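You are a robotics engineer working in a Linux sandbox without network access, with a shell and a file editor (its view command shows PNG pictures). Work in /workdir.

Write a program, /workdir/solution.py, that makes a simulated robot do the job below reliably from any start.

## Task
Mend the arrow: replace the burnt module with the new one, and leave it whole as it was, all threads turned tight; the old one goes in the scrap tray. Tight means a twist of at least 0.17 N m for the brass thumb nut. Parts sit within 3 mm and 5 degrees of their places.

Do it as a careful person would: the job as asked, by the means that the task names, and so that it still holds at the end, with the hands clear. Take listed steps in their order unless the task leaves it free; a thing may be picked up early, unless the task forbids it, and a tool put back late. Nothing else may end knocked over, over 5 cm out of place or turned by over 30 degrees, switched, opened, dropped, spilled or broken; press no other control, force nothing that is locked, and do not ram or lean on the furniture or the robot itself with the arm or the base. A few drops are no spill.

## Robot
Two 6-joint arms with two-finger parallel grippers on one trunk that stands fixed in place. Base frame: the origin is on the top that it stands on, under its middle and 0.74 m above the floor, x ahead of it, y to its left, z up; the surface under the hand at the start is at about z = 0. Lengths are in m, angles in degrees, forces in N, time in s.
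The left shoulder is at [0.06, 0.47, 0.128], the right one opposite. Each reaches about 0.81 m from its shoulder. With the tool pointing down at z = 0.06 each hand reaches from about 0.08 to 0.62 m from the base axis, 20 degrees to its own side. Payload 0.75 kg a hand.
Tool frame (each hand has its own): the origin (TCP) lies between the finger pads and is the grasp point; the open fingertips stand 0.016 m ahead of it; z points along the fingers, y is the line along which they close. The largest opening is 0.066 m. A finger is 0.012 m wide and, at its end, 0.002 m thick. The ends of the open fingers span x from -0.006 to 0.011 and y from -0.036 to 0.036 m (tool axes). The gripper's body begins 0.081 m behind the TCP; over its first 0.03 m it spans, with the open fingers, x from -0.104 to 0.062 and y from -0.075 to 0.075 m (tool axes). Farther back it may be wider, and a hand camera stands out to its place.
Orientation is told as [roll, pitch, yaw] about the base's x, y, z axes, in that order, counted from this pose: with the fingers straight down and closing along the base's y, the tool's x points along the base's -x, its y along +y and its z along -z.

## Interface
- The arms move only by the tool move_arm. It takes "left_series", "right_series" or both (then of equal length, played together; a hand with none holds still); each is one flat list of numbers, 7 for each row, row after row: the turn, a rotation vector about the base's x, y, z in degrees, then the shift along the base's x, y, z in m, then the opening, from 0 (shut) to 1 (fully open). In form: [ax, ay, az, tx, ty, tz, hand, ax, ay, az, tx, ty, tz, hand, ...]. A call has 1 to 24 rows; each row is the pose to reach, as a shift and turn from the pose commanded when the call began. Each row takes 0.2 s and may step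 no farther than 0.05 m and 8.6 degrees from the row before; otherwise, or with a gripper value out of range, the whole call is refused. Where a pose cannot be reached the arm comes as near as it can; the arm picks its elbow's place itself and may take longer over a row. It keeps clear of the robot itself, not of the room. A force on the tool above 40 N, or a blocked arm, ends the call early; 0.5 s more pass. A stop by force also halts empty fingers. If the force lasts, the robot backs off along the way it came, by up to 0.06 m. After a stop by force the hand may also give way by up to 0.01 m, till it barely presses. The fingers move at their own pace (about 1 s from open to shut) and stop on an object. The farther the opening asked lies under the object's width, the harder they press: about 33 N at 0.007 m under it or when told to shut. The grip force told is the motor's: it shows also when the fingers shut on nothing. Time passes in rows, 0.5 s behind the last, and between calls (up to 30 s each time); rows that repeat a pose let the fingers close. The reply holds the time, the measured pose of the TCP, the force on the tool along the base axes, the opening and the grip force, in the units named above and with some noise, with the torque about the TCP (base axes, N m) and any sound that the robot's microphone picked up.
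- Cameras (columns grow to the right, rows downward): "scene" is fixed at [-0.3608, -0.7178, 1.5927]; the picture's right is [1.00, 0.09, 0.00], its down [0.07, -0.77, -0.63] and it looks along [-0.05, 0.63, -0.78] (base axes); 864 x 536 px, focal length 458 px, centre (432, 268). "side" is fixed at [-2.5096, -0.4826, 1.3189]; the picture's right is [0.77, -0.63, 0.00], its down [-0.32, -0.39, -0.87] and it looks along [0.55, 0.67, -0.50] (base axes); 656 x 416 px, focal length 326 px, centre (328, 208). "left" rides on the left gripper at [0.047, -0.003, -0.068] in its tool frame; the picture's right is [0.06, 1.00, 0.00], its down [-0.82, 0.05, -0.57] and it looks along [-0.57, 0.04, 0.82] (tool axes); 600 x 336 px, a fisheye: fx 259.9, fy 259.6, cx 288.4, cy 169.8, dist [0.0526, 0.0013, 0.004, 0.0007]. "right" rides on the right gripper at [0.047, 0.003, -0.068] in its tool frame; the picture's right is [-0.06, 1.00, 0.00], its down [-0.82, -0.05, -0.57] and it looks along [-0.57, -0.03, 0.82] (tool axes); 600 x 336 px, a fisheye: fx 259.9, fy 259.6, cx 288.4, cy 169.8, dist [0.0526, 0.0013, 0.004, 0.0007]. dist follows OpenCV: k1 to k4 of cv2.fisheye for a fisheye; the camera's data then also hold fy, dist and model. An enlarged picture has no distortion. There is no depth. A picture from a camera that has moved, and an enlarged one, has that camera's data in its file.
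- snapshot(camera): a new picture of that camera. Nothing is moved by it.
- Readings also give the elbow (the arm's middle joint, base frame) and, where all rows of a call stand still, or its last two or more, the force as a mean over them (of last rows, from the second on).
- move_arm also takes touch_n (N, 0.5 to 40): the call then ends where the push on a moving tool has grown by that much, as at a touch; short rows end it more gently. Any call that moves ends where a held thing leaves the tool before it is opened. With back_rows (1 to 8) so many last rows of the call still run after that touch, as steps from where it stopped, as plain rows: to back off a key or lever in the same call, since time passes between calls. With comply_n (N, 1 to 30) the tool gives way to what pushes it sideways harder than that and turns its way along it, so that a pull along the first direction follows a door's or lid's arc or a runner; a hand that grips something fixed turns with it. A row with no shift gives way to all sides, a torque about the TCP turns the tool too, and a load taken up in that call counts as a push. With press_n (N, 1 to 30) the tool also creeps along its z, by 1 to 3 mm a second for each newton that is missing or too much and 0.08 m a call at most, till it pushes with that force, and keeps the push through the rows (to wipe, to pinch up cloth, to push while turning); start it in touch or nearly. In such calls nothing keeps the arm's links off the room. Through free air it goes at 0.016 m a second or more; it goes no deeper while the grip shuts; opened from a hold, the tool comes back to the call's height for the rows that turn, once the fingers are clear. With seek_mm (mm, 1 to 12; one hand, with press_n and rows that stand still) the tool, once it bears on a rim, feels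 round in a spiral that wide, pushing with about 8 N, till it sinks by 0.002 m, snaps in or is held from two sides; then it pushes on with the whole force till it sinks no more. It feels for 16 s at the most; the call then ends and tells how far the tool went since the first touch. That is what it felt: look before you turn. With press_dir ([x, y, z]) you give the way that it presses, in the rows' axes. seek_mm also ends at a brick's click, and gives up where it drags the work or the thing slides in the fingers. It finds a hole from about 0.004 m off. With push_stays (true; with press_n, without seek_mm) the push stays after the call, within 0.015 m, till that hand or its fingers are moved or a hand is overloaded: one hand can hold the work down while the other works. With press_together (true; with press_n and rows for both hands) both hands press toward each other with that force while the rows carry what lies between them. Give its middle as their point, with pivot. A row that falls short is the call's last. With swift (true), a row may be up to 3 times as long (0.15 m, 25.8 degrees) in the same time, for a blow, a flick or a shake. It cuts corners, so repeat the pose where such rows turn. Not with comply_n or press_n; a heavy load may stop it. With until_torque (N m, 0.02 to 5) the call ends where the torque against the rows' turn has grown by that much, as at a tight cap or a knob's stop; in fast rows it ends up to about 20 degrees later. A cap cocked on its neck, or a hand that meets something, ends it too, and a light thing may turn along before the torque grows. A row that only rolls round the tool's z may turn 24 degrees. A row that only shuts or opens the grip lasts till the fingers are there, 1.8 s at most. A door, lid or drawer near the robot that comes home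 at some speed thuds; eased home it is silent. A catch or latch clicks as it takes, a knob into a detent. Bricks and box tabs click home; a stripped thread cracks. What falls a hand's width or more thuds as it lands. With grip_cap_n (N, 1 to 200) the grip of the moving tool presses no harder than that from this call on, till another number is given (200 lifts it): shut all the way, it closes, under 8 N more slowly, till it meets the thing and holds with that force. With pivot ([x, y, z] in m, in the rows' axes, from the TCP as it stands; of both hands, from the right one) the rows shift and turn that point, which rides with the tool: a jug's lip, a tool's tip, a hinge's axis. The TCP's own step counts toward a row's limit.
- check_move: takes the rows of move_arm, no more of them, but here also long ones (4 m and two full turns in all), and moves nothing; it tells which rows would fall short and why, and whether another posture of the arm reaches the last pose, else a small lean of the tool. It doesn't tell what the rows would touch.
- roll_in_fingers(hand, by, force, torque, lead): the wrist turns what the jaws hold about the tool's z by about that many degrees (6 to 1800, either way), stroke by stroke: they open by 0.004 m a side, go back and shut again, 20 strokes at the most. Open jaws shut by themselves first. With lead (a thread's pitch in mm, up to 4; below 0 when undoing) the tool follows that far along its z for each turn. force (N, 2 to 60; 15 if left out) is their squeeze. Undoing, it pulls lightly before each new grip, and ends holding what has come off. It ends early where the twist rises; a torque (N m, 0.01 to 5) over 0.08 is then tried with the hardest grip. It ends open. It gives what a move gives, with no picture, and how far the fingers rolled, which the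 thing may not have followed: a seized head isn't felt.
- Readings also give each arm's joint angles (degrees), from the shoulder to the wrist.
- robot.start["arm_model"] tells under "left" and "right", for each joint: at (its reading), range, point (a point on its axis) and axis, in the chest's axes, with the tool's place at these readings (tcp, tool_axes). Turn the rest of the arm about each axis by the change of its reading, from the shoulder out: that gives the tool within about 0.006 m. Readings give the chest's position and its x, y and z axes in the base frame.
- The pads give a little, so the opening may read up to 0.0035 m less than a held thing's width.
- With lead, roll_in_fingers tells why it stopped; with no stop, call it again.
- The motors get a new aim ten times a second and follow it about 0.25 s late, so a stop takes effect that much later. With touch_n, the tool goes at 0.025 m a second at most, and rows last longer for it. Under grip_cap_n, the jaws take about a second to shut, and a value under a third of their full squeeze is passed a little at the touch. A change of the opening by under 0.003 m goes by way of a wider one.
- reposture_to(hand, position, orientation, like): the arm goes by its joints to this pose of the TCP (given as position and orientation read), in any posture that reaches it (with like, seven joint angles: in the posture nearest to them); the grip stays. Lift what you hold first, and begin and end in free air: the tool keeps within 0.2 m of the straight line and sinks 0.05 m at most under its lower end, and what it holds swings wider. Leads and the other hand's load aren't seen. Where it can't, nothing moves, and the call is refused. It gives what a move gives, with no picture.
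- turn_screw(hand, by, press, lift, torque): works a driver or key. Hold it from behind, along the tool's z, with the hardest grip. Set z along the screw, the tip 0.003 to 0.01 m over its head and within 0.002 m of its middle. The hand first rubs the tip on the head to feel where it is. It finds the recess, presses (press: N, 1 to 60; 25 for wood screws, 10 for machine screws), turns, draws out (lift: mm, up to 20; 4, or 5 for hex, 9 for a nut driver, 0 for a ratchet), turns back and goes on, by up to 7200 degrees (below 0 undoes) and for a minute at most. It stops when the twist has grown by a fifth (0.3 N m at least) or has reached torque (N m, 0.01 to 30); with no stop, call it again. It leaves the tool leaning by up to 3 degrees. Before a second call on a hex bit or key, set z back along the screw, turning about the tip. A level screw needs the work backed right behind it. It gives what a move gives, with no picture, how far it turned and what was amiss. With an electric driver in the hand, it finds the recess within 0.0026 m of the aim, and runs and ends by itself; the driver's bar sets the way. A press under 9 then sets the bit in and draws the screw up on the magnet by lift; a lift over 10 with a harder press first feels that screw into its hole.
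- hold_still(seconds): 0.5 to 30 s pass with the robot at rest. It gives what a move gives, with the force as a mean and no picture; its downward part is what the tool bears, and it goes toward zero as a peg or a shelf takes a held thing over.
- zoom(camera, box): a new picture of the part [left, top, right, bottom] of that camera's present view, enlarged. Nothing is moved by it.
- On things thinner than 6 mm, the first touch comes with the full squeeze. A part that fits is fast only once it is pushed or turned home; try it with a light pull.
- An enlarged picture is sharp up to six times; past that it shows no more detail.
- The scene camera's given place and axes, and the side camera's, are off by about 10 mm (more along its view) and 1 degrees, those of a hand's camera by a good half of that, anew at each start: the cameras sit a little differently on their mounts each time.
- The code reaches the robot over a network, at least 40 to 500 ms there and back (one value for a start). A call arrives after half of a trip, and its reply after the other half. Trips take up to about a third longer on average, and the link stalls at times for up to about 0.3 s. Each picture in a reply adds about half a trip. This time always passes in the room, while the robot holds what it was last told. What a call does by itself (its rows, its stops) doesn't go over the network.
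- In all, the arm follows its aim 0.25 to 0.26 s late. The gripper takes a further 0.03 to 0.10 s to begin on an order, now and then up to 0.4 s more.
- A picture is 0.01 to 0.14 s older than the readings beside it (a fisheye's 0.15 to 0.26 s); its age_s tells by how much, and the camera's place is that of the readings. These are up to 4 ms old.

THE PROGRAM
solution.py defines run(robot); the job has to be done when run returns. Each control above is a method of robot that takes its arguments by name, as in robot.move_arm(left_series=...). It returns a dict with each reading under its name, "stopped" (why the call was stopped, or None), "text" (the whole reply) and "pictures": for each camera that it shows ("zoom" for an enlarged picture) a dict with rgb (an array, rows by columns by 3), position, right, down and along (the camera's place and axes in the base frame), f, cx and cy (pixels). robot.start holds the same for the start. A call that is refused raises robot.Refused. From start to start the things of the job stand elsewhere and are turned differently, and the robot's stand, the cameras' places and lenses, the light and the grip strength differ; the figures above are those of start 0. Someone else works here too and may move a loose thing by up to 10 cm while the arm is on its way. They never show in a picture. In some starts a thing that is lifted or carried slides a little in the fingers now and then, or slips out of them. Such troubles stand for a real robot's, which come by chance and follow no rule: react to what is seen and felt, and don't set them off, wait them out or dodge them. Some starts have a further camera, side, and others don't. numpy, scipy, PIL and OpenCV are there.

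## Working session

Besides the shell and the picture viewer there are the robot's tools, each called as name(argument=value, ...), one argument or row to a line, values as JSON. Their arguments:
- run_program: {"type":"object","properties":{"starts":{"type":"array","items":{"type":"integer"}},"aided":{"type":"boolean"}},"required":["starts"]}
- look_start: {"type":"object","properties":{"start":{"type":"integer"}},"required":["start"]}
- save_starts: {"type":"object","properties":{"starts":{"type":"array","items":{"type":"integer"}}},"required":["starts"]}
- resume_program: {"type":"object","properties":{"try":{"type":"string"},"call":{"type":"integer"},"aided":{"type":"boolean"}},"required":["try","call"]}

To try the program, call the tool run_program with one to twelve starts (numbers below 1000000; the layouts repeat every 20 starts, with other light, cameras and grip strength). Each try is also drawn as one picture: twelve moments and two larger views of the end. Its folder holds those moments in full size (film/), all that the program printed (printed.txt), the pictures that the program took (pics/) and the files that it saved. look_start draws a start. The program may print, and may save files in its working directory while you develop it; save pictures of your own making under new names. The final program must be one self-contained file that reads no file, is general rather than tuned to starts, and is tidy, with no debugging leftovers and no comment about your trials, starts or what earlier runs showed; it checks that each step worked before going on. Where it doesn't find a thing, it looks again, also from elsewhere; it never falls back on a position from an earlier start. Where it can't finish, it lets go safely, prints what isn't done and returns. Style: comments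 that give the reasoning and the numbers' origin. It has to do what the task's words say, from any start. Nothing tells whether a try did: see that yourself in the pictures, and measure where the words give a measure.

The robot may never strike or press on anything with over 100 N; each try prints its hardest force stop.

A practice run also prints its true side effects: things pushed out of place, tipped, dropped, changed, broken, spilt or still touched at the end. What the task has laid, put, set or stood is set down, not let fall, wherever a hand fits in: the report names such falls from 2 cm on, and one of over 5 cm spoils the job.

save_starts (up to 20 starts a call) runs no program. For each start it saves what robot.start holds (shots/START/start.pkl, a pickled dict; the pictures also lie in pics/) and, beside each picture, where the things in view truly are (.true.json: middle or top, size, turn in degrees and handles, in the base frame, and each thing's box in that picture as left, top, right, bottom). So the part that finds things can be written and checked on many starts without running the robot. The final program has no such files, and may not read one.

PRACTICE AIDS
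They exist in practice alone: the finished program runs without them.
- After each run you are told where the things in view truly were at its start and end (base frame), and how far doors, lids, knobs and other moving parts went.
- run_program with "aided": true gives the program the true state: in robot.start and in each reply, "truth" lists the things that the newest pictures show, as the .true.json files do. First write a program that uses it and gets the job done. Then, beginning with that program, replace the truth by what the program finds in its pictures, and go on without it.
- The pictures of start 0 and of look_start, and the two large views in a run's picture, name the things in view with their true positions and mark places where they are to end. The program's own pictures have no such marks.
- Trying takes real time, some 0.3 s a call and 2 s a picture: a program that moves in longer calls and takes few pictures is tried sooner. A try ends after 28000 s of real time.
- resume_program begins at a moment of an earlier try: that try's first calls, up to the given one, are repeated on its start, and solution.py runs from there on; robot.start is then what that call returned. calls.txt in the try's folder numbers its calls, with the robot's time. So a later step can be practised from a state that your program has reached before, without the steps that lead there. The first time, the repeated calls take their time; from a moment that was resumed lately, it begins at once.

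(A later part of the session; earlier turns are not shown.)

```bash
cd /workdir/dev; wc -l *.py | tail -60; cat mk.sh; cat a_base.py
```

```text
   101 a_base.py
   294 b_vision.py
   268 c_things.py
   254 d_arm.py
    90 dbg.py
    86 devwrap.py
    89 e_exp.py
   346 e_job.py
   402 f_steps.py
    21 k0.py
    13 lib.py
    20 logger.py
     8 off.py
   277 old_b.py
    90 old_c.py
   185 old_d.py
    12 refit.py
     8 showfit.py
     8 t1.py
     8 t10.py
    14 t11.py
    13 t12.py
    23 t13.py
    16 t14.py
    21 t15.py
    12 t16.py
    22 t17.py
    12 t18.py
     8 t19.py
    17 t2.py
    17 t20.py
     6 t21.py
     9 t22.py
    24 t23.py
    25 t24.py
    35 t25.py
    12 t26.py
     8 t27.py
    15 t3.py
    15 t30.py
    10 t31.py
    10 t32.py
    28 t4.py
    33 t5.py
    16 t6.py
    44 t7.py
    14 t8.py
    11 t9.py
    51 v0.py
    67 v1.py
    23 x1.py
    16 x2.py
    27 x3.py
    41 x4.py
    16 x5.py
    23 x6.py
    19 x7.py
    26 x8.py
  3379 total
#!/bin/bash
# mk.sh "cfg" [extra.py]   |   mk.sh final
cd /workdir/dev
if [ "$1" = final ]; then cat a_base.py b_vision.py c_things.py d_arm.py e_job.py f_steps.py > ../solution.py
else (cat a_base.py b_vision.py c_things.py d_arm.py e_job.py f_steps.py $2; sed "s/^#CFG/$1/" devwrap.py) > ../solution.py; fi
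python3 -m py_compile ../solution.py && wc -l ../solution.py
from functools import lru_cache
from itertools import product

import cv2
import numpy as np
from scipy.ndimage import map_coordinates
from scipy.optimize import least_squares
from scipy.spatial.transform import Rotation

MM = 0.001
DEG = np.pi / 180


class Trouble(Exception):
    """A step has not worked; the text says what was seen or felt."""


class Slipped(Trouble):
    """The thing that a hand held has left its fingers."""


class Moved(Trouble):
    """A thing is no longer where it was seen."""


# ---------------------------------------------------------------- poses (4 x 4 matrices)

def frame(turn=np.eye(3), place=(0, 0, 0)):
    pose = np.eye(4)
    pose[:3, :3], pose[:3, 3] = turn, place
    return pose


def shift(x=0.0, y=0.0, z=0.0):
    return frame(place=(x, y, z))


def spin(x=0.0, y=0.0, z=0.0):
    return frame(Rotation.from_rotvec([x, y, z]).as_matrix())


def flat(x, y, yaw, z=0.0):
    return shift(x, y, z) @ spin(z=yaw)


def nudge(six):
    return shift(*six[:3]) @ spin(*six[3:])


def inverse(pose):
    return frame(pose[:3, :3].T, -pose[:3, :3].T @ pose[:3, 3])


def apply(pose, points):
    return np.asarray(points, float) @ pose[:3, :3].T + pose[:3, 3]


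def gap(to, origin):
    """Shift and rotation vector that lead from one pose to another, in their common axes."""
    turn = Rotation.from_matrix(to[:3, :3] @ origin[:3, :3].T).as_rotvec()
    return np.r_[to[:3, 3] - origin[:3, 3], turn]


def amounts(*six):
    """Three lengths in mm and three angles in degrees, as m and radians."""
    return np.array(six) * np.repeat([MM, DEG], 3)


def apart(a, b):
    """One measure for the distance between two poses: a turn counts as its arc 0.1 m out."""
    return norm(gap(a, b) * np.repeat([1, 0.1], 3))


def yaw_of(pose):
    return np.arctan2(pose[1, 0], pose[0, 0])


def wrap(angle):
    return (angle + np.pi) % (2 * np.pi) - np.pi


def norm(vector):
    return float(np.linalg.norm(vector))


def orthonormal(columns):
    u, _, v = np.linalg.svd(np.array(columns, float).T)
    return u @ v


DOWN = spin(y=np.pi)        # the tool with its fingers straight down, closing along y


def leaning(point, heading, lean, yaw):
    """The tool's pose at a point: fingers down, turned by yaw, then leant towards a heading."""
    return shift(*point) @ spin(z=heading) @ spin(y=lean) @ spin(z=yaw - heading) @ DOWN


def read_pose(reply, side):
    turn = Rotation.from_euler('xyz', reply[side + '_orientation'], degrees=True).as_matrix()
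    return frame(turn @ DOWN[:3, :3], reply[side + '_position'])
```

```bash
cd /workdir/dev; cat b_vision.py
```

```text
# ---------------------------------------------------------------- pictures

LIGHT, YELLOW, BLUE, RED = range(4)     # the channels in which edges are sought


class View:
    """One picture with its lens. `pose` (camera in the world) and `masked` (pixels covered
    by the fingers) are filled in by the arm that took it."""

    def __init__(self, data, white=None):
        self.focal = np.array([data['f'], data.get('fy', data['f'])])
        self.middle = np.array([data['cx'], data['cy']]) - 0.5
        self.dist = data.get('dist')
        self.pose = frame(orthonormal([data['right'], data['down'], data['along']]), data['position'])
        rgb = data['rgb'].astype(np.float32)
        self.size = np.array(rgb.shape[1::-1])
        self.masked, self.doubt = np.zeros(rgb.shape[:2], bool), np.zeros(6)
        if white is None:
            # The pale bench fills most of the brighter part of a wide view, so it serves as the
            # white reference against exposure and colour cast.
            grey = rgb.mean(2)
            low, high = np.percentile(grey, [72, 92])
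            white = np.maximum(np.median(rgb[(grey >= low) & (grey <= high)], axis=0), 20)
        self.white, self.rgb = white, rgb / np.float32(white)
        r, g, b = self.rgb.transpose(2, 0, 1)
        self.channels = np.stack([(r + g + b) / 3, (r + g) / 2 - b, b - r, r - g])

    def project(self, points):
        """Pixels of points that are given in the camera's frame."""
        xy, z = points[..., :2], points[..., 2]
        if self.dist is None:
            scale = 1 / np.maximum(z, 1e-4)
        else:
            r = np.linalg.norm(xy, axis=-1) + 1e-12
            t = np.arctan2(r, z)
            scale = t * np.polyval([*self.dist[::-1], 1], t * t) / r
        return xy * scale[..., None] * self.focal + self.middle

    def pixels(self, points):
        return self.project(apply(inverse(self.pose), points))

    def shows(self, pixels):
        inside = ((pixels > 3) & (pixels < self.size - 4)).all(-1)
        if self.dist is not None:       # a fisheye's picture is black beyond about 67 degrees
            inside &= np.linalg.norm((pixels - self.middle) / self.focal, axis=-1) < 1.17
        i = np.clip(np.round(pixels), 0, self.size - 1).astype(int)
        return inside & ~self.masked[i[..., 1], i[..., 0]]

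    def sample(self, channel, pixels):
        where = [np.broadcast_to(channel, pixels.shape[:-1]), pixels[..., 1], pixels[..., 0]]
        return map_coordinates(self.channels, where, order=1, mode='nearest')


# An edge model is a table with one row for each point on an edge: its place (3), the edge's
# direction (3), a direction across it (3), and its look (3). The look is a channel, whether that
# rises (+1) or falls (-1) across the edge or may do either (0), and the least step that counts.

def edge(a, b, across, look, step=2 * MM):
    a, b = np.array(a, float), np.array(b, float)
    count = max(2, int(norm(b - a) / step) + 1)
    rest = np.r_[(b - a) / norm(b - a), across, look]
    return np.hstack([np.linspace(a, b, count), np.tile(rest, (count, 1))])


def ring(centre, radius, look, count=40):
    t = np.arange(count) * 2 * np.pi / count
    out = np.c_[np.cos(t), np.sin(t), 0 * t]
    return np.hstack([np.array(centre) + radius * out, np.cross([0, 0, 1], out), out, np.tile(look, (count, 1))])


def bar_outline(eye, a, b, section, look, step=2 * MM):
    """The two outline edges, seen from `eye`, of a convex section that runs from a to b."""
    a, b, section = np.array(a, float), np.array(b, float), np.array(section, float)
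    along = (b - a) / norm(b - a)
    rays = a + section - eye
    rays -= np.outer(rays @ along, along)
    ahead = rays.mean(0)
    bearing = np.arctan2(rays @ np.cross(along, ahead), rays @ ahead)
    return np.vstack([edge(a + section[i], b + section[i], way * np.cross(along, rays[i]) / norm(rays[i]), look, step)
                      for i, way in ((bearing.argmax(), 1), (bearing.argmin(), -1))])


def outline(eye, corners, look, count=70):
    """The outline of a convex body with these corners, seen from `eye`."""
    rays = corners - eye
    ahead = np.clip(0, rays.min(0), rays.max(0)) + 1e-6 * rays.mean(0)
    right = np.cross(ahead, [0.6, 0.7, 0.1])
    plane = np.c_[rays @ right * norm(ahead), rays @ np.cross(ahead, right)] / (rays @ ahead)[:, None]
    hull = cv2.convexHull(np.float32(plane / abs(plane).max() * 1000), returnPoints=False)[:, 0]
    loop = rays[np.r_[hull, hull[0]]]
    far = np.linalg.norm(loop, axis=1)
    reached = np.r_[0, np.cumsum(np.linalg.norm(np.diff(loop / far[:, None], axis=0), axis=1))]
    i, part = np.divmod(np.interp((np.arange(count) + 0.5) / count * reached[-1], reached, np.arange(len(loop))), 1)
    i = i.astype(int)
    sides = loop[i + 1] - loop[i]
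    along = sides / np.linalg.norm(sides, axis=1, keepdims=True)
    points = loop[i] + sides * part[:, None]
    return np.hstack([eye + points, along, np.cross(along, points) / far[i, None], np.tile(look, (count, 1))])


def rounded(width, length, radius, z, count=5):
    """The corners of a level oblong with rounded corners."""
    quarter = np.linspace(0, np.pi / 2, count)
    arc = np.c_[width / 2 - radius * (1 - np.cos(quarter)), length / 2 - radius * (1 - np.sin(quarter)), z + 0 * quarter]
    return np.vstack([arc * [x, y, 1] for x in (1, -1) for y in (1, -1)])


def behind_box(eye, points, pose, size, margin=0.0):
    """Which points a box (standing on the origin of `pose`) hides from the eye."""
    back = inverse(pose @ shift(z=size[2] / 2))
    eye, half = apply(back, eye), np.array(size) / 2 + margin
    rays = apply(back, points) - eye
    rays[abs(rays) < 1e-9] = 1e-9
    a, b = (-half - eye) / rays, (half - eye) / rays
    enter, leave = np.minimum(a, b).max(1), np.maximum(a, b).min(1)
    return (enter < leave) & (enter < 0.99) & (leave > 0)


def edge_normals(view, pose, rows):
    """Where the rows fall in the picture, with unit vectors along and across each edge."""
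    points = apply(pose, rows[:, :3])
    pixels = view.project(points)
    along, across = (view.project(points + 1e-4 * rows[:, i:i + 3] @ pose[:3, :3].T) - pixels for i in (3, 6))
    along /= np.linalg.norm(along, axis=1, keepdims=True) + 1e-12
    normal = along[:, ::-1] * [-1, 1]
    normal *= np.where((normal * across).sum(1) < 0, -1, 1)[:, None]
    return pixels, along, normal


def seek_edges(view, pose, rows, reach):
    """For each row, the likeliest step in the picture within about `reach` pixels of it."""
    pixels, along, normal = edge_normals(view, pose, rows)
    steps = np.arange(-int(1.5 * reach) - 3, int(1.5 * reach) + 4.0)
    spots = (pixels[:, None, None] + normal[:, None, None] * steps[:, None, None]
             + along[:, None, None] * np.array([-1.5, 0, 1.5])[:, None])
    profile = view.sample(rows[:, 9, None, None], spots).mean(2)
    slope = profile[:, 2:] - profile[:, :-2]
    sign = np.where(rows[:, 10:11] == 0, np.sign(slope[:, 1:-1]), rows[:, 10:11])
    left, top, right = slope[:, :-2] * sign, slope[:, 1:-1] * sign, slope[:, 2:] * sign
    strength = np.clip((left + right) / rows[:, 11:] - 0.5, 0, 1) * (top >= right) * (top > left)
    score = strength * np.sqrt(np.maximum(top, 0)) * np.exp(-0.5 * (steps[2:-2] / reach) ** 2)
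    best = np.arange(len(rows)), score.argmax(1)
    left, top, right = left[best], top[best], right[best]
    offset = steps[best[1] + 2] + np.clip(0.5 * (left - right) / np.minimum(left - 2 * top + right, -1e-9), -0.5, 0.5)
    return pixels + normal * offset[:, None], normal, strength[best]


class Fit:
    """A model's pose in the world, as found in pictures. `share` is the part of its visible
    edge points that lie on an edge, and `count` their number."""

    def __init__(self, pose, share, count, covariance):
        self.pose, self.share, self.count, self.covariance = pose, share, count, covariance


def visible_rows(view, model, pose, hidden_by):
    rows = model(apply(inverse(pose), view.pose[:3, 3]))
    points = apply(pose, rows[:, :3])
    keep = view.shows(view.pixels(points))
    for box in hidden_by:
        keep &= ~behind_box(view.pose[:3, 3], points, *box, margin=1.0 * MM)
    return rows[keep]


def search(view, model, guess, doubt, hidden_by, seed):
    """Draw poses round a guess, keep those whose edges have most contrast, and draw anew round
    them, ever more finely. This takes a fit past the wrong edges that lie near the right ones."""
    draw, mean, to_camera = np.random.default_rng(seed), np.zeros(6), inverse(view.pose)
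    spread, weight = doubt, np.linalg.inv(doubt)
    for _ in range(9):
        rows = visible_rows(view, model, guess @ nudge(mean), hidden_by)
        rows = rows[::len(rows) // 110 + 1]
        if len(rows) < 5:
            break
        x = mean + draw.standard_normal((700, 6)) @ np.linalg.cholesky(spread).T
        moved = np.einsum('kij,nj->kni', Rotation.from_rotvec(x[:, 3:]).as_matrix(), rows[:, :3]) + x[:, None, :3]
        pixels = view.project(apply(to_camera @ guess, moved))
        normal = edge_normals(view, to_camera @ guess @ nudge(mean), rows)[2]
        width = max(0.5 * np.median((pixels * normal).sum(2).std(0)), 0.006 * view.focal[0])
        blurred = np.array([cv2.blur(c, (2 * int(width * 0.7) + 1,) * 2) for c in view.channels])
        outer, inner = (np.clip(np.round(pixels + way * width * normal), 0, view.size - 1).astype(int) for way in (1, -1))
        channel = rows[:, 9].astype(int)
        step = blurred[channel, outer[..., 1], outer[..., 0]] - blurred[channel, inner[..., 1], inner[..., 0]]
        step = np.where(rows[:, 10] == 0, abs(step) / 2, step * rows[:, 10])
        score = (np.clip(step / rows[:, 11], -1, 2) * view.shows(pixels)).mean(1) - 0.004 * ((x @ weight) * x).sum(1)
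        best = x[np.argsort(-score)[:35]]
        mean, spread = best.mean(0), np.cov(best.T) + 0.15 * spread
        if width <= 0.006 * view.focal[0]:
            break
    return mean


def fit_edges(shots, guess, doubt, x, hidden_by):
    """Move a model from the pose `guess` nudged by x until its edges lie on those of the pictures."""
    prior = np.linalg.inv(doubt)
    for angle in (0.025, 0.015, 0.009, 0.006, 0.006):     # how far off edges are sought, in radians
        pose, found = guess @ nudge(x), []
        for view, model in shots:
            rows, to_camera = visible_rows(view, model, pose, hidden_by), inverse(view.pose)
            if len(rows):
                found.append((view, to_camera, rows, *seek_edges(view, to_camera @ pose, rows, angle * view.focal[0])))
        if not found:
            return Fit(guess, 0.0, 0, doubt)

        def misses(six):        # in radians, so that enlarged pictures count alike
            moved = guess @ nudge(six)
            return np.concatenate([((view.project(apply(to_camera @ moved, rows[:, :3])) - spot) * normal).sum(1)
                                   / view.focal[0] for view, to_camera, rows, spot, normal, _ in found])

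        strength = np.concatenate([f[-1] for f in found])
        miss = misses(x)
        slopes = np.stack([misses(x + 1e-6 * unit) - miss for unit in np.eye(6)], 1) / 1e-6
        for k in range(5):
            scale = max(0.002, angle / (1.5 + k))
            # Neighbouring points err together, so five of them count as one.
            weight = strength / (1 + (miss / scale) ** 2) ** 2 / scale ** 2 / 5
            information = slopes.T @ (slopes * weight[:, None]) + prior
            change = -np.linalg.solve(information, slopes.T @ (weight * miss) + prior @ x)
            x, miss = x + change, miss + slopes @ change
    good = (abs(miss) < 0.004) & (strength > 0.2)
    return Fit(guess @ nudge(x), good.mean(), int(good.sum()), np.linalg.inv(information))


def locate(shots, guess, axes, freedom, hidden_by=(), tries=3):
    """The best fit of a model near a guess.

    shots: pairs of a view and a model (a function of the eye's place in the model's frame), all
    taken from one place; freedom: how far the thing may be from the guess, along and about the
    axes of the pose `axes`; hidden_by: (pose, size) of boxes that may stand in the way."""
    view, model = shots[0]
    doubt = 1e-10 * np.eye(6)
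    for pivot, amounts in ((axes, freedom), (view.pose, view.doubt)):
        pivot = inverse(guess) @ pivot
        turn = pivot[:3, :3]
        lever = np.block([[turn, np.cross(pivot[:3, 3], turn.T).T], [np.zeros((3, 3)), turn]]) * amounts
        doubt += lever @ lever.T
    fits = [fit_edges(shots, guess, doubt, np.zeros(6), hidden_by)]
    for seed in range(tries):
        if seed and max(fit.share for fit in fits) > 0.9:
            break
        fits.append(fit_edges(shots, guess, doubt, search(view, model, guess, doubt, hidden_by, seed), hidden_by))
    return max(fits, key=lambda fit: fit.share * fit.count)


def grid(*axes):
    return np.stack(np.meshgrid(*axes, indexing='ij'), -1).reshape(-1, len(axes))


# The outline of one finger in the tool's frame, y counted outward from its pad. It was
# triangulated from pictures at several openings: the outer edge on the camera's side, the tip,
# and the pad's edge on the far side.
FINGER_BACK = np.array([(8.4, 1.55, 16), (14.29, 15.16, -14)]) * MM
FINGER_TIP = np.array([(8.4, -0.05, 16), (-1.4, -0.1, 16)]) * MM
FINGER_FAR = np.array([(-1.4, -0.14, 16), (-16.14, 4.02, -24)]) * MM
# A generous polygon round all that a finger covers in its hand's picture.
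FINGER_COVER = np.array([(-2.5, -1, 16), (9.5, -1, 17), (9.5, 2, 17), (17, 17, -17), (25, 17, -30), (25, 120, -30),
                         (0, 120, -90), (-40, 7, -90)]) * MM


def on_finger(points, way, opening):
    return (points + [0, opening / 2, 0]) * [1, way, 1]


def finger_model(opening):
    rows = []
    for way in (1, -1):
        for ends, part, out, step in ((FINGER_BACK, (0.05, 0.9), (1, 0, 0), 1.2), (FINGER_TIP, (0.2, 0.8), (0, -way, 0), 0.5),
                                      (FINGER_FAR, (0.05, 1.0), (0, -way, 0), 1.5)):
            a, b = on_finger(ends, way, opening)
            rows.append(edge(a + (b - a) * part[0], a + (b - a) * part[1], out, (LIGHT, 1, 0.1), step * MM))
    return lambda eye: np.vstack(rows)


def find_mount(pictures, told):
    """The camera's true pose in the tool's frame, from (view, opening) pairs that show the bare
    fingers. The told mount is off by some 5 mm and half a degree."""
    shots = []
    for view, opening in pictures:
        view.pose, view.doubt, view.masked = told, np.zeros(6), np.zeros_like(view.masked)
        shots.append((view, finger_model(opening)))
    fit = locate(shots, np.eye(4), told, amounts(7, 7, 7, 0.7, 0.7, 0.7), tries=5)
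    return inverse(fit.pose) @ told, fit


def mask_fingers(view, mount, opening):
    mask = np.zeros(view.masked.shape, np.uint8)
    for way in (1, -1):
        corners = on_finger(FINGER_COVER, way, opening)
        outline = np.vstack([np.linspace(a, b, 12) for a, b in zip(corners, np.roll(corners, -1, 0))])
        pixels = np.clip(view.project(apply(inverse(mount), outline)), -5000, 5000)
        cv2.fillPoly(mask, [pixels.round().astype(np.int32)], 1)
    view.masked = mask > 0
```

```bash
cd /workdir/dev; cat c_things.py; cat d_arm.py
```

```text
# ---------------------------------------------------------------- the things

CELL = 2 * MM                               # of the maps of the bench
MAP_X = np.arange(-0.06, 0.62, CELL)        # all of the bench that the hands can work on
MAP_Y = np.arange(-0.50, 0.50, CELL)
MAP = grid(MAP_X, MAP_Y).reshape(len(MAP_X), len(MAP_Y), 2)


def from_above(view, height):
    """The picture's channels on a level plane, as maps over MAP_X and MAP_Y, and where it shows it."""
    pixels = view.pixels(grid(MAP_X, MAP_Y, [height])).reshape(len(MAP_X), len(MAP_Y), 2)
    return [cv2.remap(c, pixels.astype(np.float32), None, cv2.INTER_LINEAR) for c in view.channels], view.shows(pixels)


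def ramp(values, low, high):
    return np.clip((values - low) / (high - low), 0, 1).astype(np.float32)


def oblong(width, length, x=0.0, y=0.0):
    return np.array([(-1, -1), (1, -1), (1, 1), (-1, 1)]) * [width / 2, length / 2] + [x, y]


def patch(size):
    """The pattern of a plain patch with other colours round it, as weighted polygons."""
    return [(oblong(*size[:2] + 30 * MM), -0.25), (oblong(*size[:2] + 6 * MM), 0), (oblong(*size[:2]), 1)]


def matches(layers, yaws, count):
    """The best places and turns for a pattern. layers: pairs of a map and the polygons sought in it."""
    half = int(max(np.linalg.norm(corners, axis=1).max() for _, shapes in layers for corners, _ in shapes) / CELL) + 1
    best = np.full(layers[0][0].shape, -np.inf, np.float32)
    turn = np.zeros_like(best)
    for yaw in yaws:
        score = 0
        for values, shapes in layers:
            tile = np.zeros((2 * half + 1,) * 2, np.float32)
            for corners, weight in shapes:
                cells = apply(spin(z=yaw), np.pad(corners, ((0, 0), (0, 1))))[:, 1::-1] / CELL + half
                cv2.fillPoly(tile, [np.round(cells * 16).astype(np.int32)], float(weight), shift=4)
            score = score + cv2.filter2D(values, -1, tile / np.maximum(tile, 0).sum(), borderType=cv2.BORDER_CONSTANT)
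        turn[score > best] = yaw
        best = np.maximum(best, score)
    found = []
    while len(found) < count and best.max() / len(layers) > 0.15:
        i, j = np.unravel_index(best.argmax(), best.shape)
        found.append(flat(MAP_X[i], MAP_Y[j], turn[i, j]))
        cv2.circle(best, (int(j), int(i)), half * 2 // 3, -np.inf, -1)
    return found


def turned_over(size):
    return shift(z=size[2]) @ spin(y=np.pi)


class Thing:
    """A part of the job. Its frame has its origin in the middle of its underside. `pose` is where it
    was last seen, and `seat` its place on the board while it sits there. All sizes were measured
    by fitting these models to pictures from several sides."""

    rests = [np.eye(4)]                 # the ways in which it can lie
    yaws = np.arange(0, 180, 10) * DEG  # the turns in which its pattern is sought
    least = 28                          # so many points of its outline have to be seen
    round, squeeze = False, 200         # if it may be gripped from any side; the grip's limit in N

    def __init__(self, seat=None):
        self.seat, self.pose = seat, None

    @property
    def middle(self):
        return apply(self.pose, [0, 0, self.size[2] / 2])

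    @property
    def upright(self):
        return self.pose[2, 2] > 0.75

    def boxes(self):
        return [(self.pose, self.size)]

    def grasps(self, leans):
        """Tool poses in its frame, each with the width that it grips and a cost (a length)."""
        up = abs(self.pose[2, :3]).argmax()
        across = [i for i in range(3) if i != up]
        # The fingertips end 11 mm under its top, but at least 4 mm over what it lies on.
        depth = np.clip(self.size[up] - 11 * MM, 4 * MM, 12 * MM)
        base = flat(*self.middle[:2], np.arctan2(*self.pose[1::-1, across[0]]), self.middle[2] - self.size[up] / 2)
        for lean, turn in product(leans, range(0, 360, 45 if self.round and up == 2 else 90)):
            width = self.size[across[turn % 180 == 0]]
            hand = spin(z=turn * DEG) @ spin(y=lean * DEG) @ DOWN
            pad, *corners = apply(hand, np.array([(0, 0, 9), (-3, 0, 16), (9, 0, 16)]) * MM)
            if width < 56 * MM:
                hand = base @ shift(-pad[0], -pad[1], depth - min(corner[2] for corner in corners)) @ hand
                yield inverse(self.pose) @ hand, width, abs(lean) * 0.25 * MM + 0.2 * (width - min(self.size[across]))

    def guesses(self, view, where, rest):
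        """Its poses, lying that way, where its colours and shape show in the picture, within the map `where`."""
        size = abs(rest[:3, :3] @ self.size)
        maps, seen = from_above(view, 0.7 * max(size[2], 0.024))
        layers = [(tint * (seen & where), shapes) for tint, shapes in self.pattern(maps, size)]
        return [place @ shift(z=size[2] / 2) @ rest @ shift(z=-self.size[2] / 2) for place in matches(layers, self.yaws, 2)]

    def faced(self, view):
        """Set the pose the right way round where the outline leaves that open. Tells if it could."""
        return True


class Board(Thing):
    """Its x runs from the arrow to the hood; the parts sit on it with the same axes."""

    name, size, yaws = 'sign', np.array([240, 132, 12]) * MM, np.arange(0, 360, 8) * DEG
    least = 55
    SOCKET, HOOD, NUT = shift(75 * MM, 15 * MM, 12 * MM), shift(75 * MM, 0, 12 * MM), shift(75 * MM, -25 * MM, 40 * MM)
    # The arrow's strokes: 8.4 mm wide and 16 mm high, with a half-round top.
    STROKES = np.array([[(-68, 18.1), (12, 18.1)], [(-68, -18.1), (12, -18.1)],
                        [(-112.6, 0), (-64.1, 47)], [(-112.6, 0), (-64.1, -47)]]) * MM

    def boxes(self):
        """The plate, the socket's frame, the stud and the strokes."""
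        boxes = [(np.eye(4), self.size), (self.SOCKET, np.array([31, 53, 5]) * MM),
                 (shift(*self.NUT[:2, 3]), np.array([6, 6, 47]) * MM)]
        boxes += [(flat(*(a + b) / 2, np.arctan2(*(b - a)[::-1])), np.array([norm(b - a) + 6 * MM, 9 * MM, 28 * MM]))
                  for a, b in self.STROKES]
        return [(self.pose @ pose, size) for pose, size in boxes]

    def model(self, eye):
        up, bars = np.array([0, 0, 1.0]), []
        for a, b in np.pad(self.STROKES, ((0, 0), (0, 0), (0, 1))):
            along = (b - a) / norm(b - a)
            section = [(np.cross(up, along) * 4.2 * np.cos(t) + up * z) * MM
                       for t in np.linspace(0, np.pi, 9) for z in (12, 24.1 + 4.2 * np.sin(t))]
            bars.append(bar_outline(eye, a + along * 12 * MM, b - along * 5 * MM, section, (YELLOW, -1, 0.15), 3 * MM))
        for out in np.array([(1, 0, 0), (-1, 0, 0), (0, 1, 0), (0, -1, 0)]):
            inner, half = abs(out) @ [12.4, 23.4, 0], np.cross(up, out) * (abs(out) @ [21, 10, 0]) * MM
            section = [(out * (inner + x) + up * z) * MM for x, z in ((0, 0), (3.1, 0), (3.1, 5), (2, 5), (0, 3.5))]
            bars.append(bar_outline(eye, self.SOCKET[:3, 3] - half, self.SOCKET[:3, 3] + half, section, (LIGHT, -1, 0.15), 3 * MM))
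        bars = np.vstack(bars)
        plate = np.vstack([rounded(*self.size[:2], 12 * MM, z) for z in (0, self.size[2])])
        return np.vstack([outline(eye, plate, (LIGHT, 1, 0.13), 200), bars[bars[:, 2] > 14 * MM]])     # feet lie in shadow

    def pattern(self, maps, size):
        strokes = [(np.array([a + side, b + side, b - side, a - side]), 1) for a, b in self.STROKES
                   for side in [(b - a)[::-1] * [-1, 1] / norm(b - a) * 6 * MM]]
        plate = oblong(*size[:2])
        return [(cv2.GaussianBlur(ramp(maps[YELLOW], 0.12, 0.3), (0, 0), 1.5), [(plate, -0.15)] + strokes),
                (ramp(maps[LIGHT], 0.9, 0.6) - 0.5, [(plate * 1.25, -1), (plate, 1)])]


class Tray(Thing):
    name, size, least, FLOOR = 'scrap tray', np.array([110, 90, 24]) * MM, 55, 4 * MM

    def boxes(self):
        """Its floor and its four walls."""
        boxes = [(self.pose, np.r_[self.size[:2], self.FLOOR])]
        for i, way in product((0, 1), (1, -1)):
            wall = np.where(np.arange(3) == i, 8 * MM, self.size)
            boxes.append((self.pose @ shift(*(self.size - wall) / 2 * way), wall))
        return boxes

    def model(self, eye):
        corners = [rounded(*self.size[:2] - narrower * MM, 10 * MM, z * MM) for narrower, z in ((5, 0), (0, 21.5), (0, 24))]
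        return outline(eye, np.vstack(corners), (RED, -1, 0.1), 120)

    def pattern(self, maps, size):
        return [(ramp(maps[RED], 0.1, 0.2), patch(size))]


class Hood(Thing):
    name, size, yaws = 'hood', np.array([48, 92, 28]) * MM, np.arange(0, 360, 10) * DEG
    least, squeeze = 60, 20         # it is hollow, so it is gripped lightly

    def model(self, eye):
        """Its top: the rim, the hole for the stud and the six slits. The top is bluer than the bench
        and lighter than the board, so the rim is sought in both channels."""
        top = self.size[2]
        rows = [outline(eye, rounded(*self.size[:2], 0.1 * MM, top, 2), look, 50) for look in ((LIGHT, 0, 0.08), (BLUE, -1, 0.04))]
        rows.append(ring([0, -25 * MM, top], 4.2 * MM, (LIGHT, 1, 0.15), 16))
        for y in (3.35 + 6 * np.arange(6)) * MM:
            for way in (1, -1):
                rows.append(edge([-12 * MM, y + way * MM, top], [12 * MM, y + way * MM, top], (0, way, 0), (LIGHT, 1, 0.15), 8 * MM))
        return np.vstack(rows)

    def pattern(self, maps, size):
        slits = cv2.morphologyEx(maps[LIGHT], cv2.MORPH_BLACKHAT, np.ones((3, 3)))
        return [(ramp(maps[BLUE], 0.02, 0.08) * ramp(maps[LIGHT], 0.45, 0.65), patch(size)),
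                (ramp(slits, 0.05, 0.15), [(oblong(*size[:2] - 8 * MM), -0.5), (oblong(28 * MM, 32 * MM, 0, 18 * MM), 1)])]


class Nut(Thing):
    name, size, rests = 'thumb nut', np.array([24.6, 24.6, 14]) * MM, [np.eye(4), spin(y=np.pi / 2)]
    round = True

    def model(self, eye):
        """Its outline and the rim of its near face. The far end mirrors what it lies on, so it counts less."""
        corners = [ring([0, 0, z * MM], r * MM, (0, 0, 0), 32)[:, :3] for r, z in ((11.4, 0), (12.2, 0.8), (12.2, 13.2), (11.4, 14))]
        near = self.size[2] * (eye[2] > self.size[2] / 2)
        rows = outline(eye, np.vstack(corners), (YELLOW, -1, 0.1), 60)
        rows = rows[(abs(rows[:, 2] - near) < 10 * MM) | (np.arange(len(rows)) % 3 == 0)]
        return np.vstack([rows, ring([0, 0, near], 11.55 * MM, (LIGHT, 0, 0.04), 36)])

    def pattern(self, maps, size):
        return [(ramp(maps[YELLOW], 0.1, 0.2) * ramp(maps[RED], 0.0, 0.05), patch(size))]


class Module(Thing):
    size, rests = np.array([24, 46, 19]) * MM, [np.eye(4), spin(y=np.pi / 2), spin(x=np.pi / 2)]

    @property
    def corners(self):
        width, length, height = self.size
        return np.vstack([rounded(width - 2 * inset, length - 2 * inset, 1.4 * MM - inset, z, 3)
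                          for inset, rise in np.array([(1.4, 0), (0.4, 0.4), (0, 1.4)]) * MM for z in (rise, height - rise)])


class BurntModule(Module):
    name = 'burnt module'

    def model(self, eye):
        return outline(eye, self.corners, (LIGHT, 1, 0.06))

    def pattern(self, maps, size):
        return [(ramp(maps[LIGHT], 0.45, 0.3) * ramp(maps[BLUE], 0.04, 0.01) * ramp(maps[RED], 0.15, 0.08), patch(size))]


class NewModule(Module):
    name = 'new module'
    # "12 V" over "2 A", as strokes on its top (mm). The print reads upright from the module's -y end.
    PRINT = [[(-9.2, 7.7), (-7.3, 8.7), (-7.3, 2.9), (-9.3, 2.9), (-5.3, 2.9)], [(3.3, 8.8), (6.2, 2.7), (9, 8.8)],
             [(-4, 7.5), (-2.2, 8.6), (-0.5, 7.2), (-4, 2.9), (0, 2.9)], [(1, -7.5), (3.6, -1.3), (6.2, -7.5)],
             [(-6.6, -2.6), (-4.8, -1.5), (-3.1, -2.9), (-6.6, -7.2), (-2.6, -7.2)], [(2, -5.4), (5.2, -5.4)]]

    def model(self, eye):
        """Its outline. A side seen at a grazing angle is dull, so there the rim of the near face stands in."""
        corners, middle = self.corners, [0, 0, self.size[2] / 2]
        axis = (abs(eye - middle) - self.size / 2).argmax()
        near = corners[(eye - middle)[axis] * (corners - middle)[:, axis] > 0]
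        rim, whole = (outline(eye, points, (BLUE, -1, 0.06)) for points in (near, corners))
        a, b = ((rows[:, :3] - eye) / np.linalg.norm(rows[:, :3] - eye, axis=1, keepdims=True) for rows in (rim, whole))
        close = a @ b.T > np.cos(0.03)
        return np.vstack([rim[close.any(1)], whole[~close.any(0)]])

    def pattern(self, maps, size):
        return [(ramp(maps[BLUE], 0.15, 0.3), patch(size))]

    def faced(self, view):
        """The print on its top tells which way round it is."""
        scale, reach = 3 / MM, np.array([11.5, 11.5]) * MM
        ink = np.zeros((np.round(2 * reach * scale) + 1).astype(int), np.float32)
        for stroke in self.PRINT:
            cv2.polylines(ink, [np.round((np.array(stroke)[:, ::-1] * MM + reach) * scale).astype(np.int32)], False, 1.0, 3)
        ink = cv2.GaussianBlur(ink, (0, 0), 1.2)[3:-3, 3:-3]
        points = grid(*[np.linspace(-r, r, n + 6) for r, n in zip(reach, ink.shape)], [self.size[2]])
        over = turned_over(self.size)
        for pose in (self.pose, self.pose @ over):
            eye = apply(inverse(pose), view.pose[:3, 3]) - [0, 0, self.size[2]]
            pixels = view.pixels(apply(pose, points))
            if eye[2] < 0.4 * norm(eye) or view.shows(pixels).mean() < 0.8:
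                continue
            blue = view.sample(BLUE, pixels).reshape(np.add(ink.shape, 6))
            pale = cv2.morphologyEx(blue, cv2.MORPH_BLACKHAT, np.ones((13, 13)))
            scores = [cv2.matchTemplate(pale, np.ascontiguousarray(ink[::way, ::way]), cv2.TM_CCOEFF_NORMED).max() for way in (1, -1)]
            if max(scores) > 0.45 and abs(scores[0] - scores[1]) > 0.12:
                self.pose = pose @ spin(z=np.pi * np.argmax(scores))
                return True
            if np.percentile(blue, 5) > 0.15 and np.percentile(pale, 95) < 0.04:        # plain blue, and no glare
                self.pose = pose @ over
                return True
        return False


# ---------------------------------------------------------------- the arms

JOINTS = [0, 1, 3, 4, 5, 6]     # the third of the seven listed joints is a dummy
# Measured in slow sweeps: a joint only starts to move once its command leads by this much ...
DEAD_BAND = np.array([0.25, 0.6, 0.25, 0.06, 0.03, 0.2]) * DEG
# ... and beyond that its motor pushes with so many N m for each radian of lead.
STIFFNESS = np.array([100, 190, 240, 100, 100, 11.0])
# The links as arm_model gives them; the upper arm is cranked at the elbow.
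UPPER_ARM, FOREARM, HAND, CRANK = 0.3058, 0.3, 0.1997, 11.2 * DEG
FULL_OPENING = 66 * MM
TIPS = shift(z=16 * MM)         # the fingertips in the tool's frame
ROLL = np.eye(6)[5]             # the joint that rolls the tool


class Arm:
    """One arm, moved in true poses. The joints' zero errors (`offset`) and the camera's place on
    the hand (`mount`) are measured at the start. `lead` is how far each joint's command is ahead
    of the joint; moves take up the friction's dead band by it, so that small steps come out true.
    `load` is the thing in its fingers, and `held` that thing's pose in the tool's frame."""

    def __init__(self, robot, side, sounds):
        self.robot, self.side, self.sounds = robot, side, sounds
        model = robot.start['arm_model'][side]
        chest = frame(orthonormal(robot.start['chest axes']), robot.start['chest position'])
        self.at = np.array(model['at'])[JOINTS] * DEG
        self.range = np.array(model['range'])[JOINTS] * DEG
        self.points = apply(chest, np.array(model['point'])[JOINTS])
        self.axes = np.array([chest[:3, :3] @ model['axis'][j] / norm(model['axis'][j]) for j in JOINTS])
        self.home = chest @ frame(orthonormal(model['tool_axes']), model['tcp'])
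        self.shoulder = self.points[1]
        self.offset, self.lead, self.grip = np.zeros(6), np.zeros(6), 1.0
        self.other = self.load = self.held = self.width = self.white = None
        self.calibrated = self.pressing = False
        self.q = self.at
        self.read(robot.start)
        self.command = self.joints_for(frame(DOWN[:3, :3], self.pose[:3, 3]), self.q)
        self.mount = inverse(self.pose) @ View(robot.start['pictures'][side]).pose

    def kinematics(self, q):
        """The tool's pose at these joint angles, and its Jacobian."""
        pose, axes, points = np.eye(4), [], []
        for axis, point, turn in zip(self.axes, self.points,
                                     Rotation.from_rotvec(self.axes * (q - self.at)[:, None]).as_matrix()):
            axes.append(pose[:3, :3] @ axis)
            points.append(apply(pose, point))
            pose = pose @ frame(turn, point - turn @ point)
        pose = pose @ self.home
        return pose, np.hstack([np.cross(axes, pose[:3, 3] - np.array(points)), axes]).T

    def joints_for(self, pose, q):
        for _ in range(40):
            now, jacobian = self.kinematics(q)
            miss = gap(pose, now)
            if abs(miss).max() < 1e-6:
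                return q
            step = np.linalg.solve(jacobian.T @ jacobian + 1e-6 * np.eye(6), jacobian.T @ miss)
            q = q + step / max(1.0, abs(step).max() / 0.35)
        return None

    def posture(self, pose):
        """The joint readings that put the tool at a true pose, elbow up, or None if there are none.
        A nearly straight elbow (under 20 degrees) moves the tool too coarsely to count."""
        x, y, z = apply(pose, [0, 0, -HAND]) - self.shoulder
        bend = (x * x + y * y + z * z - UPPER_ARM ** 2 - FOREARM ** 2) / (2 * UPPER_ARM * FOREARM)
        if abs(bend) >= 1:
            return None
        pan, bend = np.arctan2(y, x), np.arccos(bend)
        lift = np.arctan2(np.hypot(x, y), z) - np.arctan2(FOREARM * np.sin(bend), UPPER_ARM + FOREARM * np.cos(bend))
        hand = (inverse(spin(z=pan) @ spin(y=lift + bend)) @ pose)[:3, :3]
        twist = wrap(2 * np.arctan2(hand[1, 2], hand[0, 2])) / 2
        hand = spin(z=-twist)[:3, :3] @ hand
        pitch, roll, way = np.arctan2(hand[0, 2], hand[2, 2]), np.arctan2(hand[1, 0], hand[1, 1]), self.axes[0, 2]
        q = self.joints_for(pose, np.array([way * pan, lift - CRANK, bend + CRANK, way * twist, pitch, way * roll]))
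        if q is None:
            return None
        q = wrap(q - self.offset)
        fits = (q > self.range[:, 0] + 4 * DEG).all() and (q < self.range[:, 1] - 4 * DEG).all()
        return q if fits and q[2] > 20 * DEG else None

    def pose_at(self, q):
        return self.kinematics(q + self.offset)[0]

    @property
    def pose(self):
        return self.pose_at(self.q)

    def read(self, reply):
        angles = np.array(reply[self.side + '_joint angles'])[JOINTS] * DEG
        finer = self.joints_for(read_pose(reply, self.side), angles)     # the pose has more digits
        self.q = finer if finer is not None and abs(finer - angles).max() < 0.5 * DEG else angles
        self.opening = reply[self.side + '_opening']
        self.force, self.torque = (np.array(reply[self.side + name]) for name in ('_wrist_force', '_wrist_torque'))
        if self.load:
            self.load.pose = self.pose @ self.held

    def call(self, control, **arguments):
        reply = getattr(self.robot, control)(**arguments)
        if reply.get('heard'):
            self.sounds.append(reply['heard'])
        if self.side + '_opening' in reply:
            self.read(reply)
            self.other.read(reply)
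        return reply

    def look(self, box=None):
        if box is None:
            view = View(self.call('snapshot', camera=self.side)['pictures'][self.side], self.white)
        else:
            view = View(self.call('zoom', camera=self.side, box=box)['pictures']['zoom'], self.white)
        view.arm, view.q, view.pose = self, self.q, self.pose @ self.mount
        view.doubt = amounts(2, 2, 1.5, 0.4, 0.4, 0.4) if self.calibrated else amounts(12, 12, 12, 3.5, 3.5, 3.5)
        mask_fingers(view, self.mount, self.opening)
        return view

    def send(self, targets, **options):
        """Play joint targets as rows, and tell why they were stopped, if they were. Rows count from
        the commanded pose, so that is kept track of; it lies off the readings by the joints' lead
        and by a sag that changes slowly."""
        sag = self.command - self.q - self.lead
        began = self.q + self.lead
        ends, targets = [began] + list(targets), []
        for a, b in zip(ends, ends[1:]):        # a row may go 0.05 m and 8.6 degrees, a pure roll 24
            d = gap(self.kinematics(b + sag)[0], self.kinematics(a + sag)[0])
            turn = max(norm(d[3:]), abs(b - a).max()) / (7.5 * DEG if abs(b - a)[:5].max() > 1e-9 else 21 * DEG)
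            count = int(max(norm(d[:3]) / 0.045, turn)) + 1
            targets += [a + (b - a) * k / count for k in range(1, count + 1)]
        for first in range(0, len(targets), 24):
            origin, rows = self.kinematics(self.command)[0], []
            for q in targets[first:first + 24]:
                d = gap(self.kinematics(q + sag)[0], origin)
                rows += [float(v) for v in (*(d[3:] / DEG), *d[:3], self.grip)]
            series = {self.side + '_series': rows}
            if self.other.pressing:             # a hand without rows would stop pressing
                series[self.other.side + '_series'] = [0, 0, 0, 0, 0, 0, self.other.grip] * (len(rows) // 7)
            stopped = self.call('move_arm', **series, **options)['stopped']
            self.command = q + sag
            if stopped:     # the command is left where the tool is: on the rows' line, or else as read
                line = np.vstack([np.linspace(a, b, 8) for a, b in zip([began] + targets, targets)])
                nearest = line[np.argmin([apart(self.pose_at(q), self.pose) for q in line])]
                self.command = nearest + sag if 'line' in stopped else self.q
            self.lead = self.command - sag - self.q
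            if self.load and self.opening < self.width - 5 * MM:
                thing, self.load = self.load, None
                self.ease()
                raise Slipped(f'the {thing.name} slipped out of the fingers')
            if stopped:
                return stopped
        return None

    def ease(self):
        """Take the command back to within the dead band, so that the arm pushes on nothing."""
        self.pressing = False
        if (abs(self.lead) > 1.01 * DEAD_BAND).any():
            self.send([self.q + self.lead * 0.5] + [self.q + np.clip(self.lead, -DEAD_BAND, DEAD_BAND)] * 2)
            self.lead = np.clip(self.lead, -DEAD_BAND, DEAD_BAND)

    def led(self, path):
        """Targets for a path of joint readings: each joint's command leads by its dead band in
        the direction in which it is going."""
        lead, targets = np.clip(self.lead, -DEAD_BAND, DEAD_BAND), []
        for last, q in zip([self.q] + path, path):
            lead = np.clip(lead + 20 * (q - last), -DEAD_BAND, DEAD_BAND)
            targets.append(q + lead)
        return targets

    def follow(self, path, wait=2, **options):
        """Go through joint readings in free air."""
        start, targets = self.q, self.led(path)
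        stopped = self.send(targets + targets[-1:] * wait, **options)
        if stopped:
            self.ease()
            raise Trouble(f'the {self.side} arm met something: {stopped}')
        # A joint that has been dragged along lags by its dead band; the rest is the arm's sag.
        lead = targets[-1] - path[-1]
        dragged = (abs(self.q - start) > 0.12 * DEG) & (abs(lead) > 0.99 * DEAD_BAND) & ((self.q - start) * lead > 0)
        self.lead = np.where(dragged, lead, np.clip(self.lead, -DEAD_BAND, DEAD_BAND))
        if abs(self.command - self.q - self.lead).max() > 4.5 * DEG:    # no sag is that large: the track was lost
            self.command = self.q + self.lead

    def line(self, start, goal, step):
        """Joint readings that take the tool's origin along a straight line. The wrist's joints turn
        evenly on the way, so they stay within their ranges and off the stretched wrist."""
        end = self.posture(goal)
        if end is None:
            raise Trouble(f'the {self.side} hand does not reach {goal[:3, 3].round(3).tolist()}')
        a, b = self.pose_at(start)[:3, 3], goal[:3, 3]
        count = int(max(norm(b - a) / step, abs(end - start).max() / (7 * DEG))) + 1
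        path = []
        for k in range(1, count + 1):
            q = start + (end - start) * k / count
            for _ in range(4):
                pose, jacobian = self.kinematics(q + self.offset)
                q[:3] += np.linalg.solve(jacobian[:3, :3], a + (b - a) * k / count - pose[:3, 3])
            path.append(q)
        return path

    def move(self, goal, step=6 * MM, **options):
        self.follow(self.line(self.q, goal, step), **options)

    def rise(self, height, step=6 * MM):
        self.move(shift(z=height) @ self.pose, step)

    def settle(self, goal, within=0.7 * MM, height=1.5 * MM, point=TIPS):
        """Correct small misses until the readings put a point of the tool at its goal. The big joints
        stick and slip by 1 to 2 mm, so the last of a sideways miss is taken out by leaning the wrist."""
        for _ in range(10):
            miss = gap(goal @ point, self.pose @ point)
            upright = norm(miss[3:5]) < 1.2 * DEG
            if upright and norm(miss[:2]) < within and abs(miss[2]) < height and abs(miss[5]) < 0.7 * DEG:
                return
            if not upright or norm(miss[:2]) > 3.5 * MM:
                self.move(goal, 3 * MM)
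                continue
            pose, jacobian = self.kinematics(self.q + self.offset)
            jacobian[:3] += np.cross(jacobian[3:].T, pose[:3, :3] @ point[:3, 3]).T
            change = np.linalg.solve(jacobian, np.eye(6)[2] * miss[2] * 0.8 * (abs(miss[2]) > height))
            left = miss - jacobian @ change
            change[3:] += np.linalg.solve(jacobian[[0, 1, 5], 3:], left[[0, 1, 5]] * 0.85)
            self.follow([self.q + change], wait=1)

    def set_down(self, depth):
        """Lower the tool until it bears on something that is expected `depth` below it. The arm is
        soft, about 1 N for each mm, so a command a few mm too deep makes a gentle contact."""
        start, reached = self.pose, self.q
        for beyond in (4, 7, 10, 13, 16):
            goal = shift(z=-depth - beyond * MM) @ start
            path = self.line(reached, goal, 2 * MM)
            targets = self.led(path)
            self.send(targets + targets[-1:] * 2)
            reached = path[-1]
            if self.pose[2, 3] - goal[2, 3] > 3 * MM:
                break

    def press(self, force, rows=3):
        """Push downward with about that many newtons (upward, if below zero) from where the tool is."""
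        torques = self.kinematics(self.q + self.offset)[1][2] * -force
        push = torques / STIFFNESS + DEAD_BAND * np.clip(torques / 0.3, -1, 1)
        stopped = self.send(list(np.linspace(self.q + self.lead, self.q + push, rows + 1)[1:]) + [self.q + push])
        if stopped:
            raise Trouble(f'the {self.side} arm was stopped while it pressed: {stopped}')

    def roll(self, angle, step=20 * DEG, **options):
        """Turn the last joint alone by that angle, whatever the others are pushing with."""
        start, count = self.q + self.lead, int(abs(angle) / step) + 1
        return self.send([start + ROLL * angle * min(k / count, 1) for k in range(1, count + 2)], **options)

    def set_grip(self, opening, force=200):
        """Open or shut the fingers where they are; that takes about a second."""
        self.grip = min(1.0, opening / FULL_OPENING)
        if opening:
            self.load = None
        self.send([self.q + self.lead] * 6, grip_cap_n=force)
```

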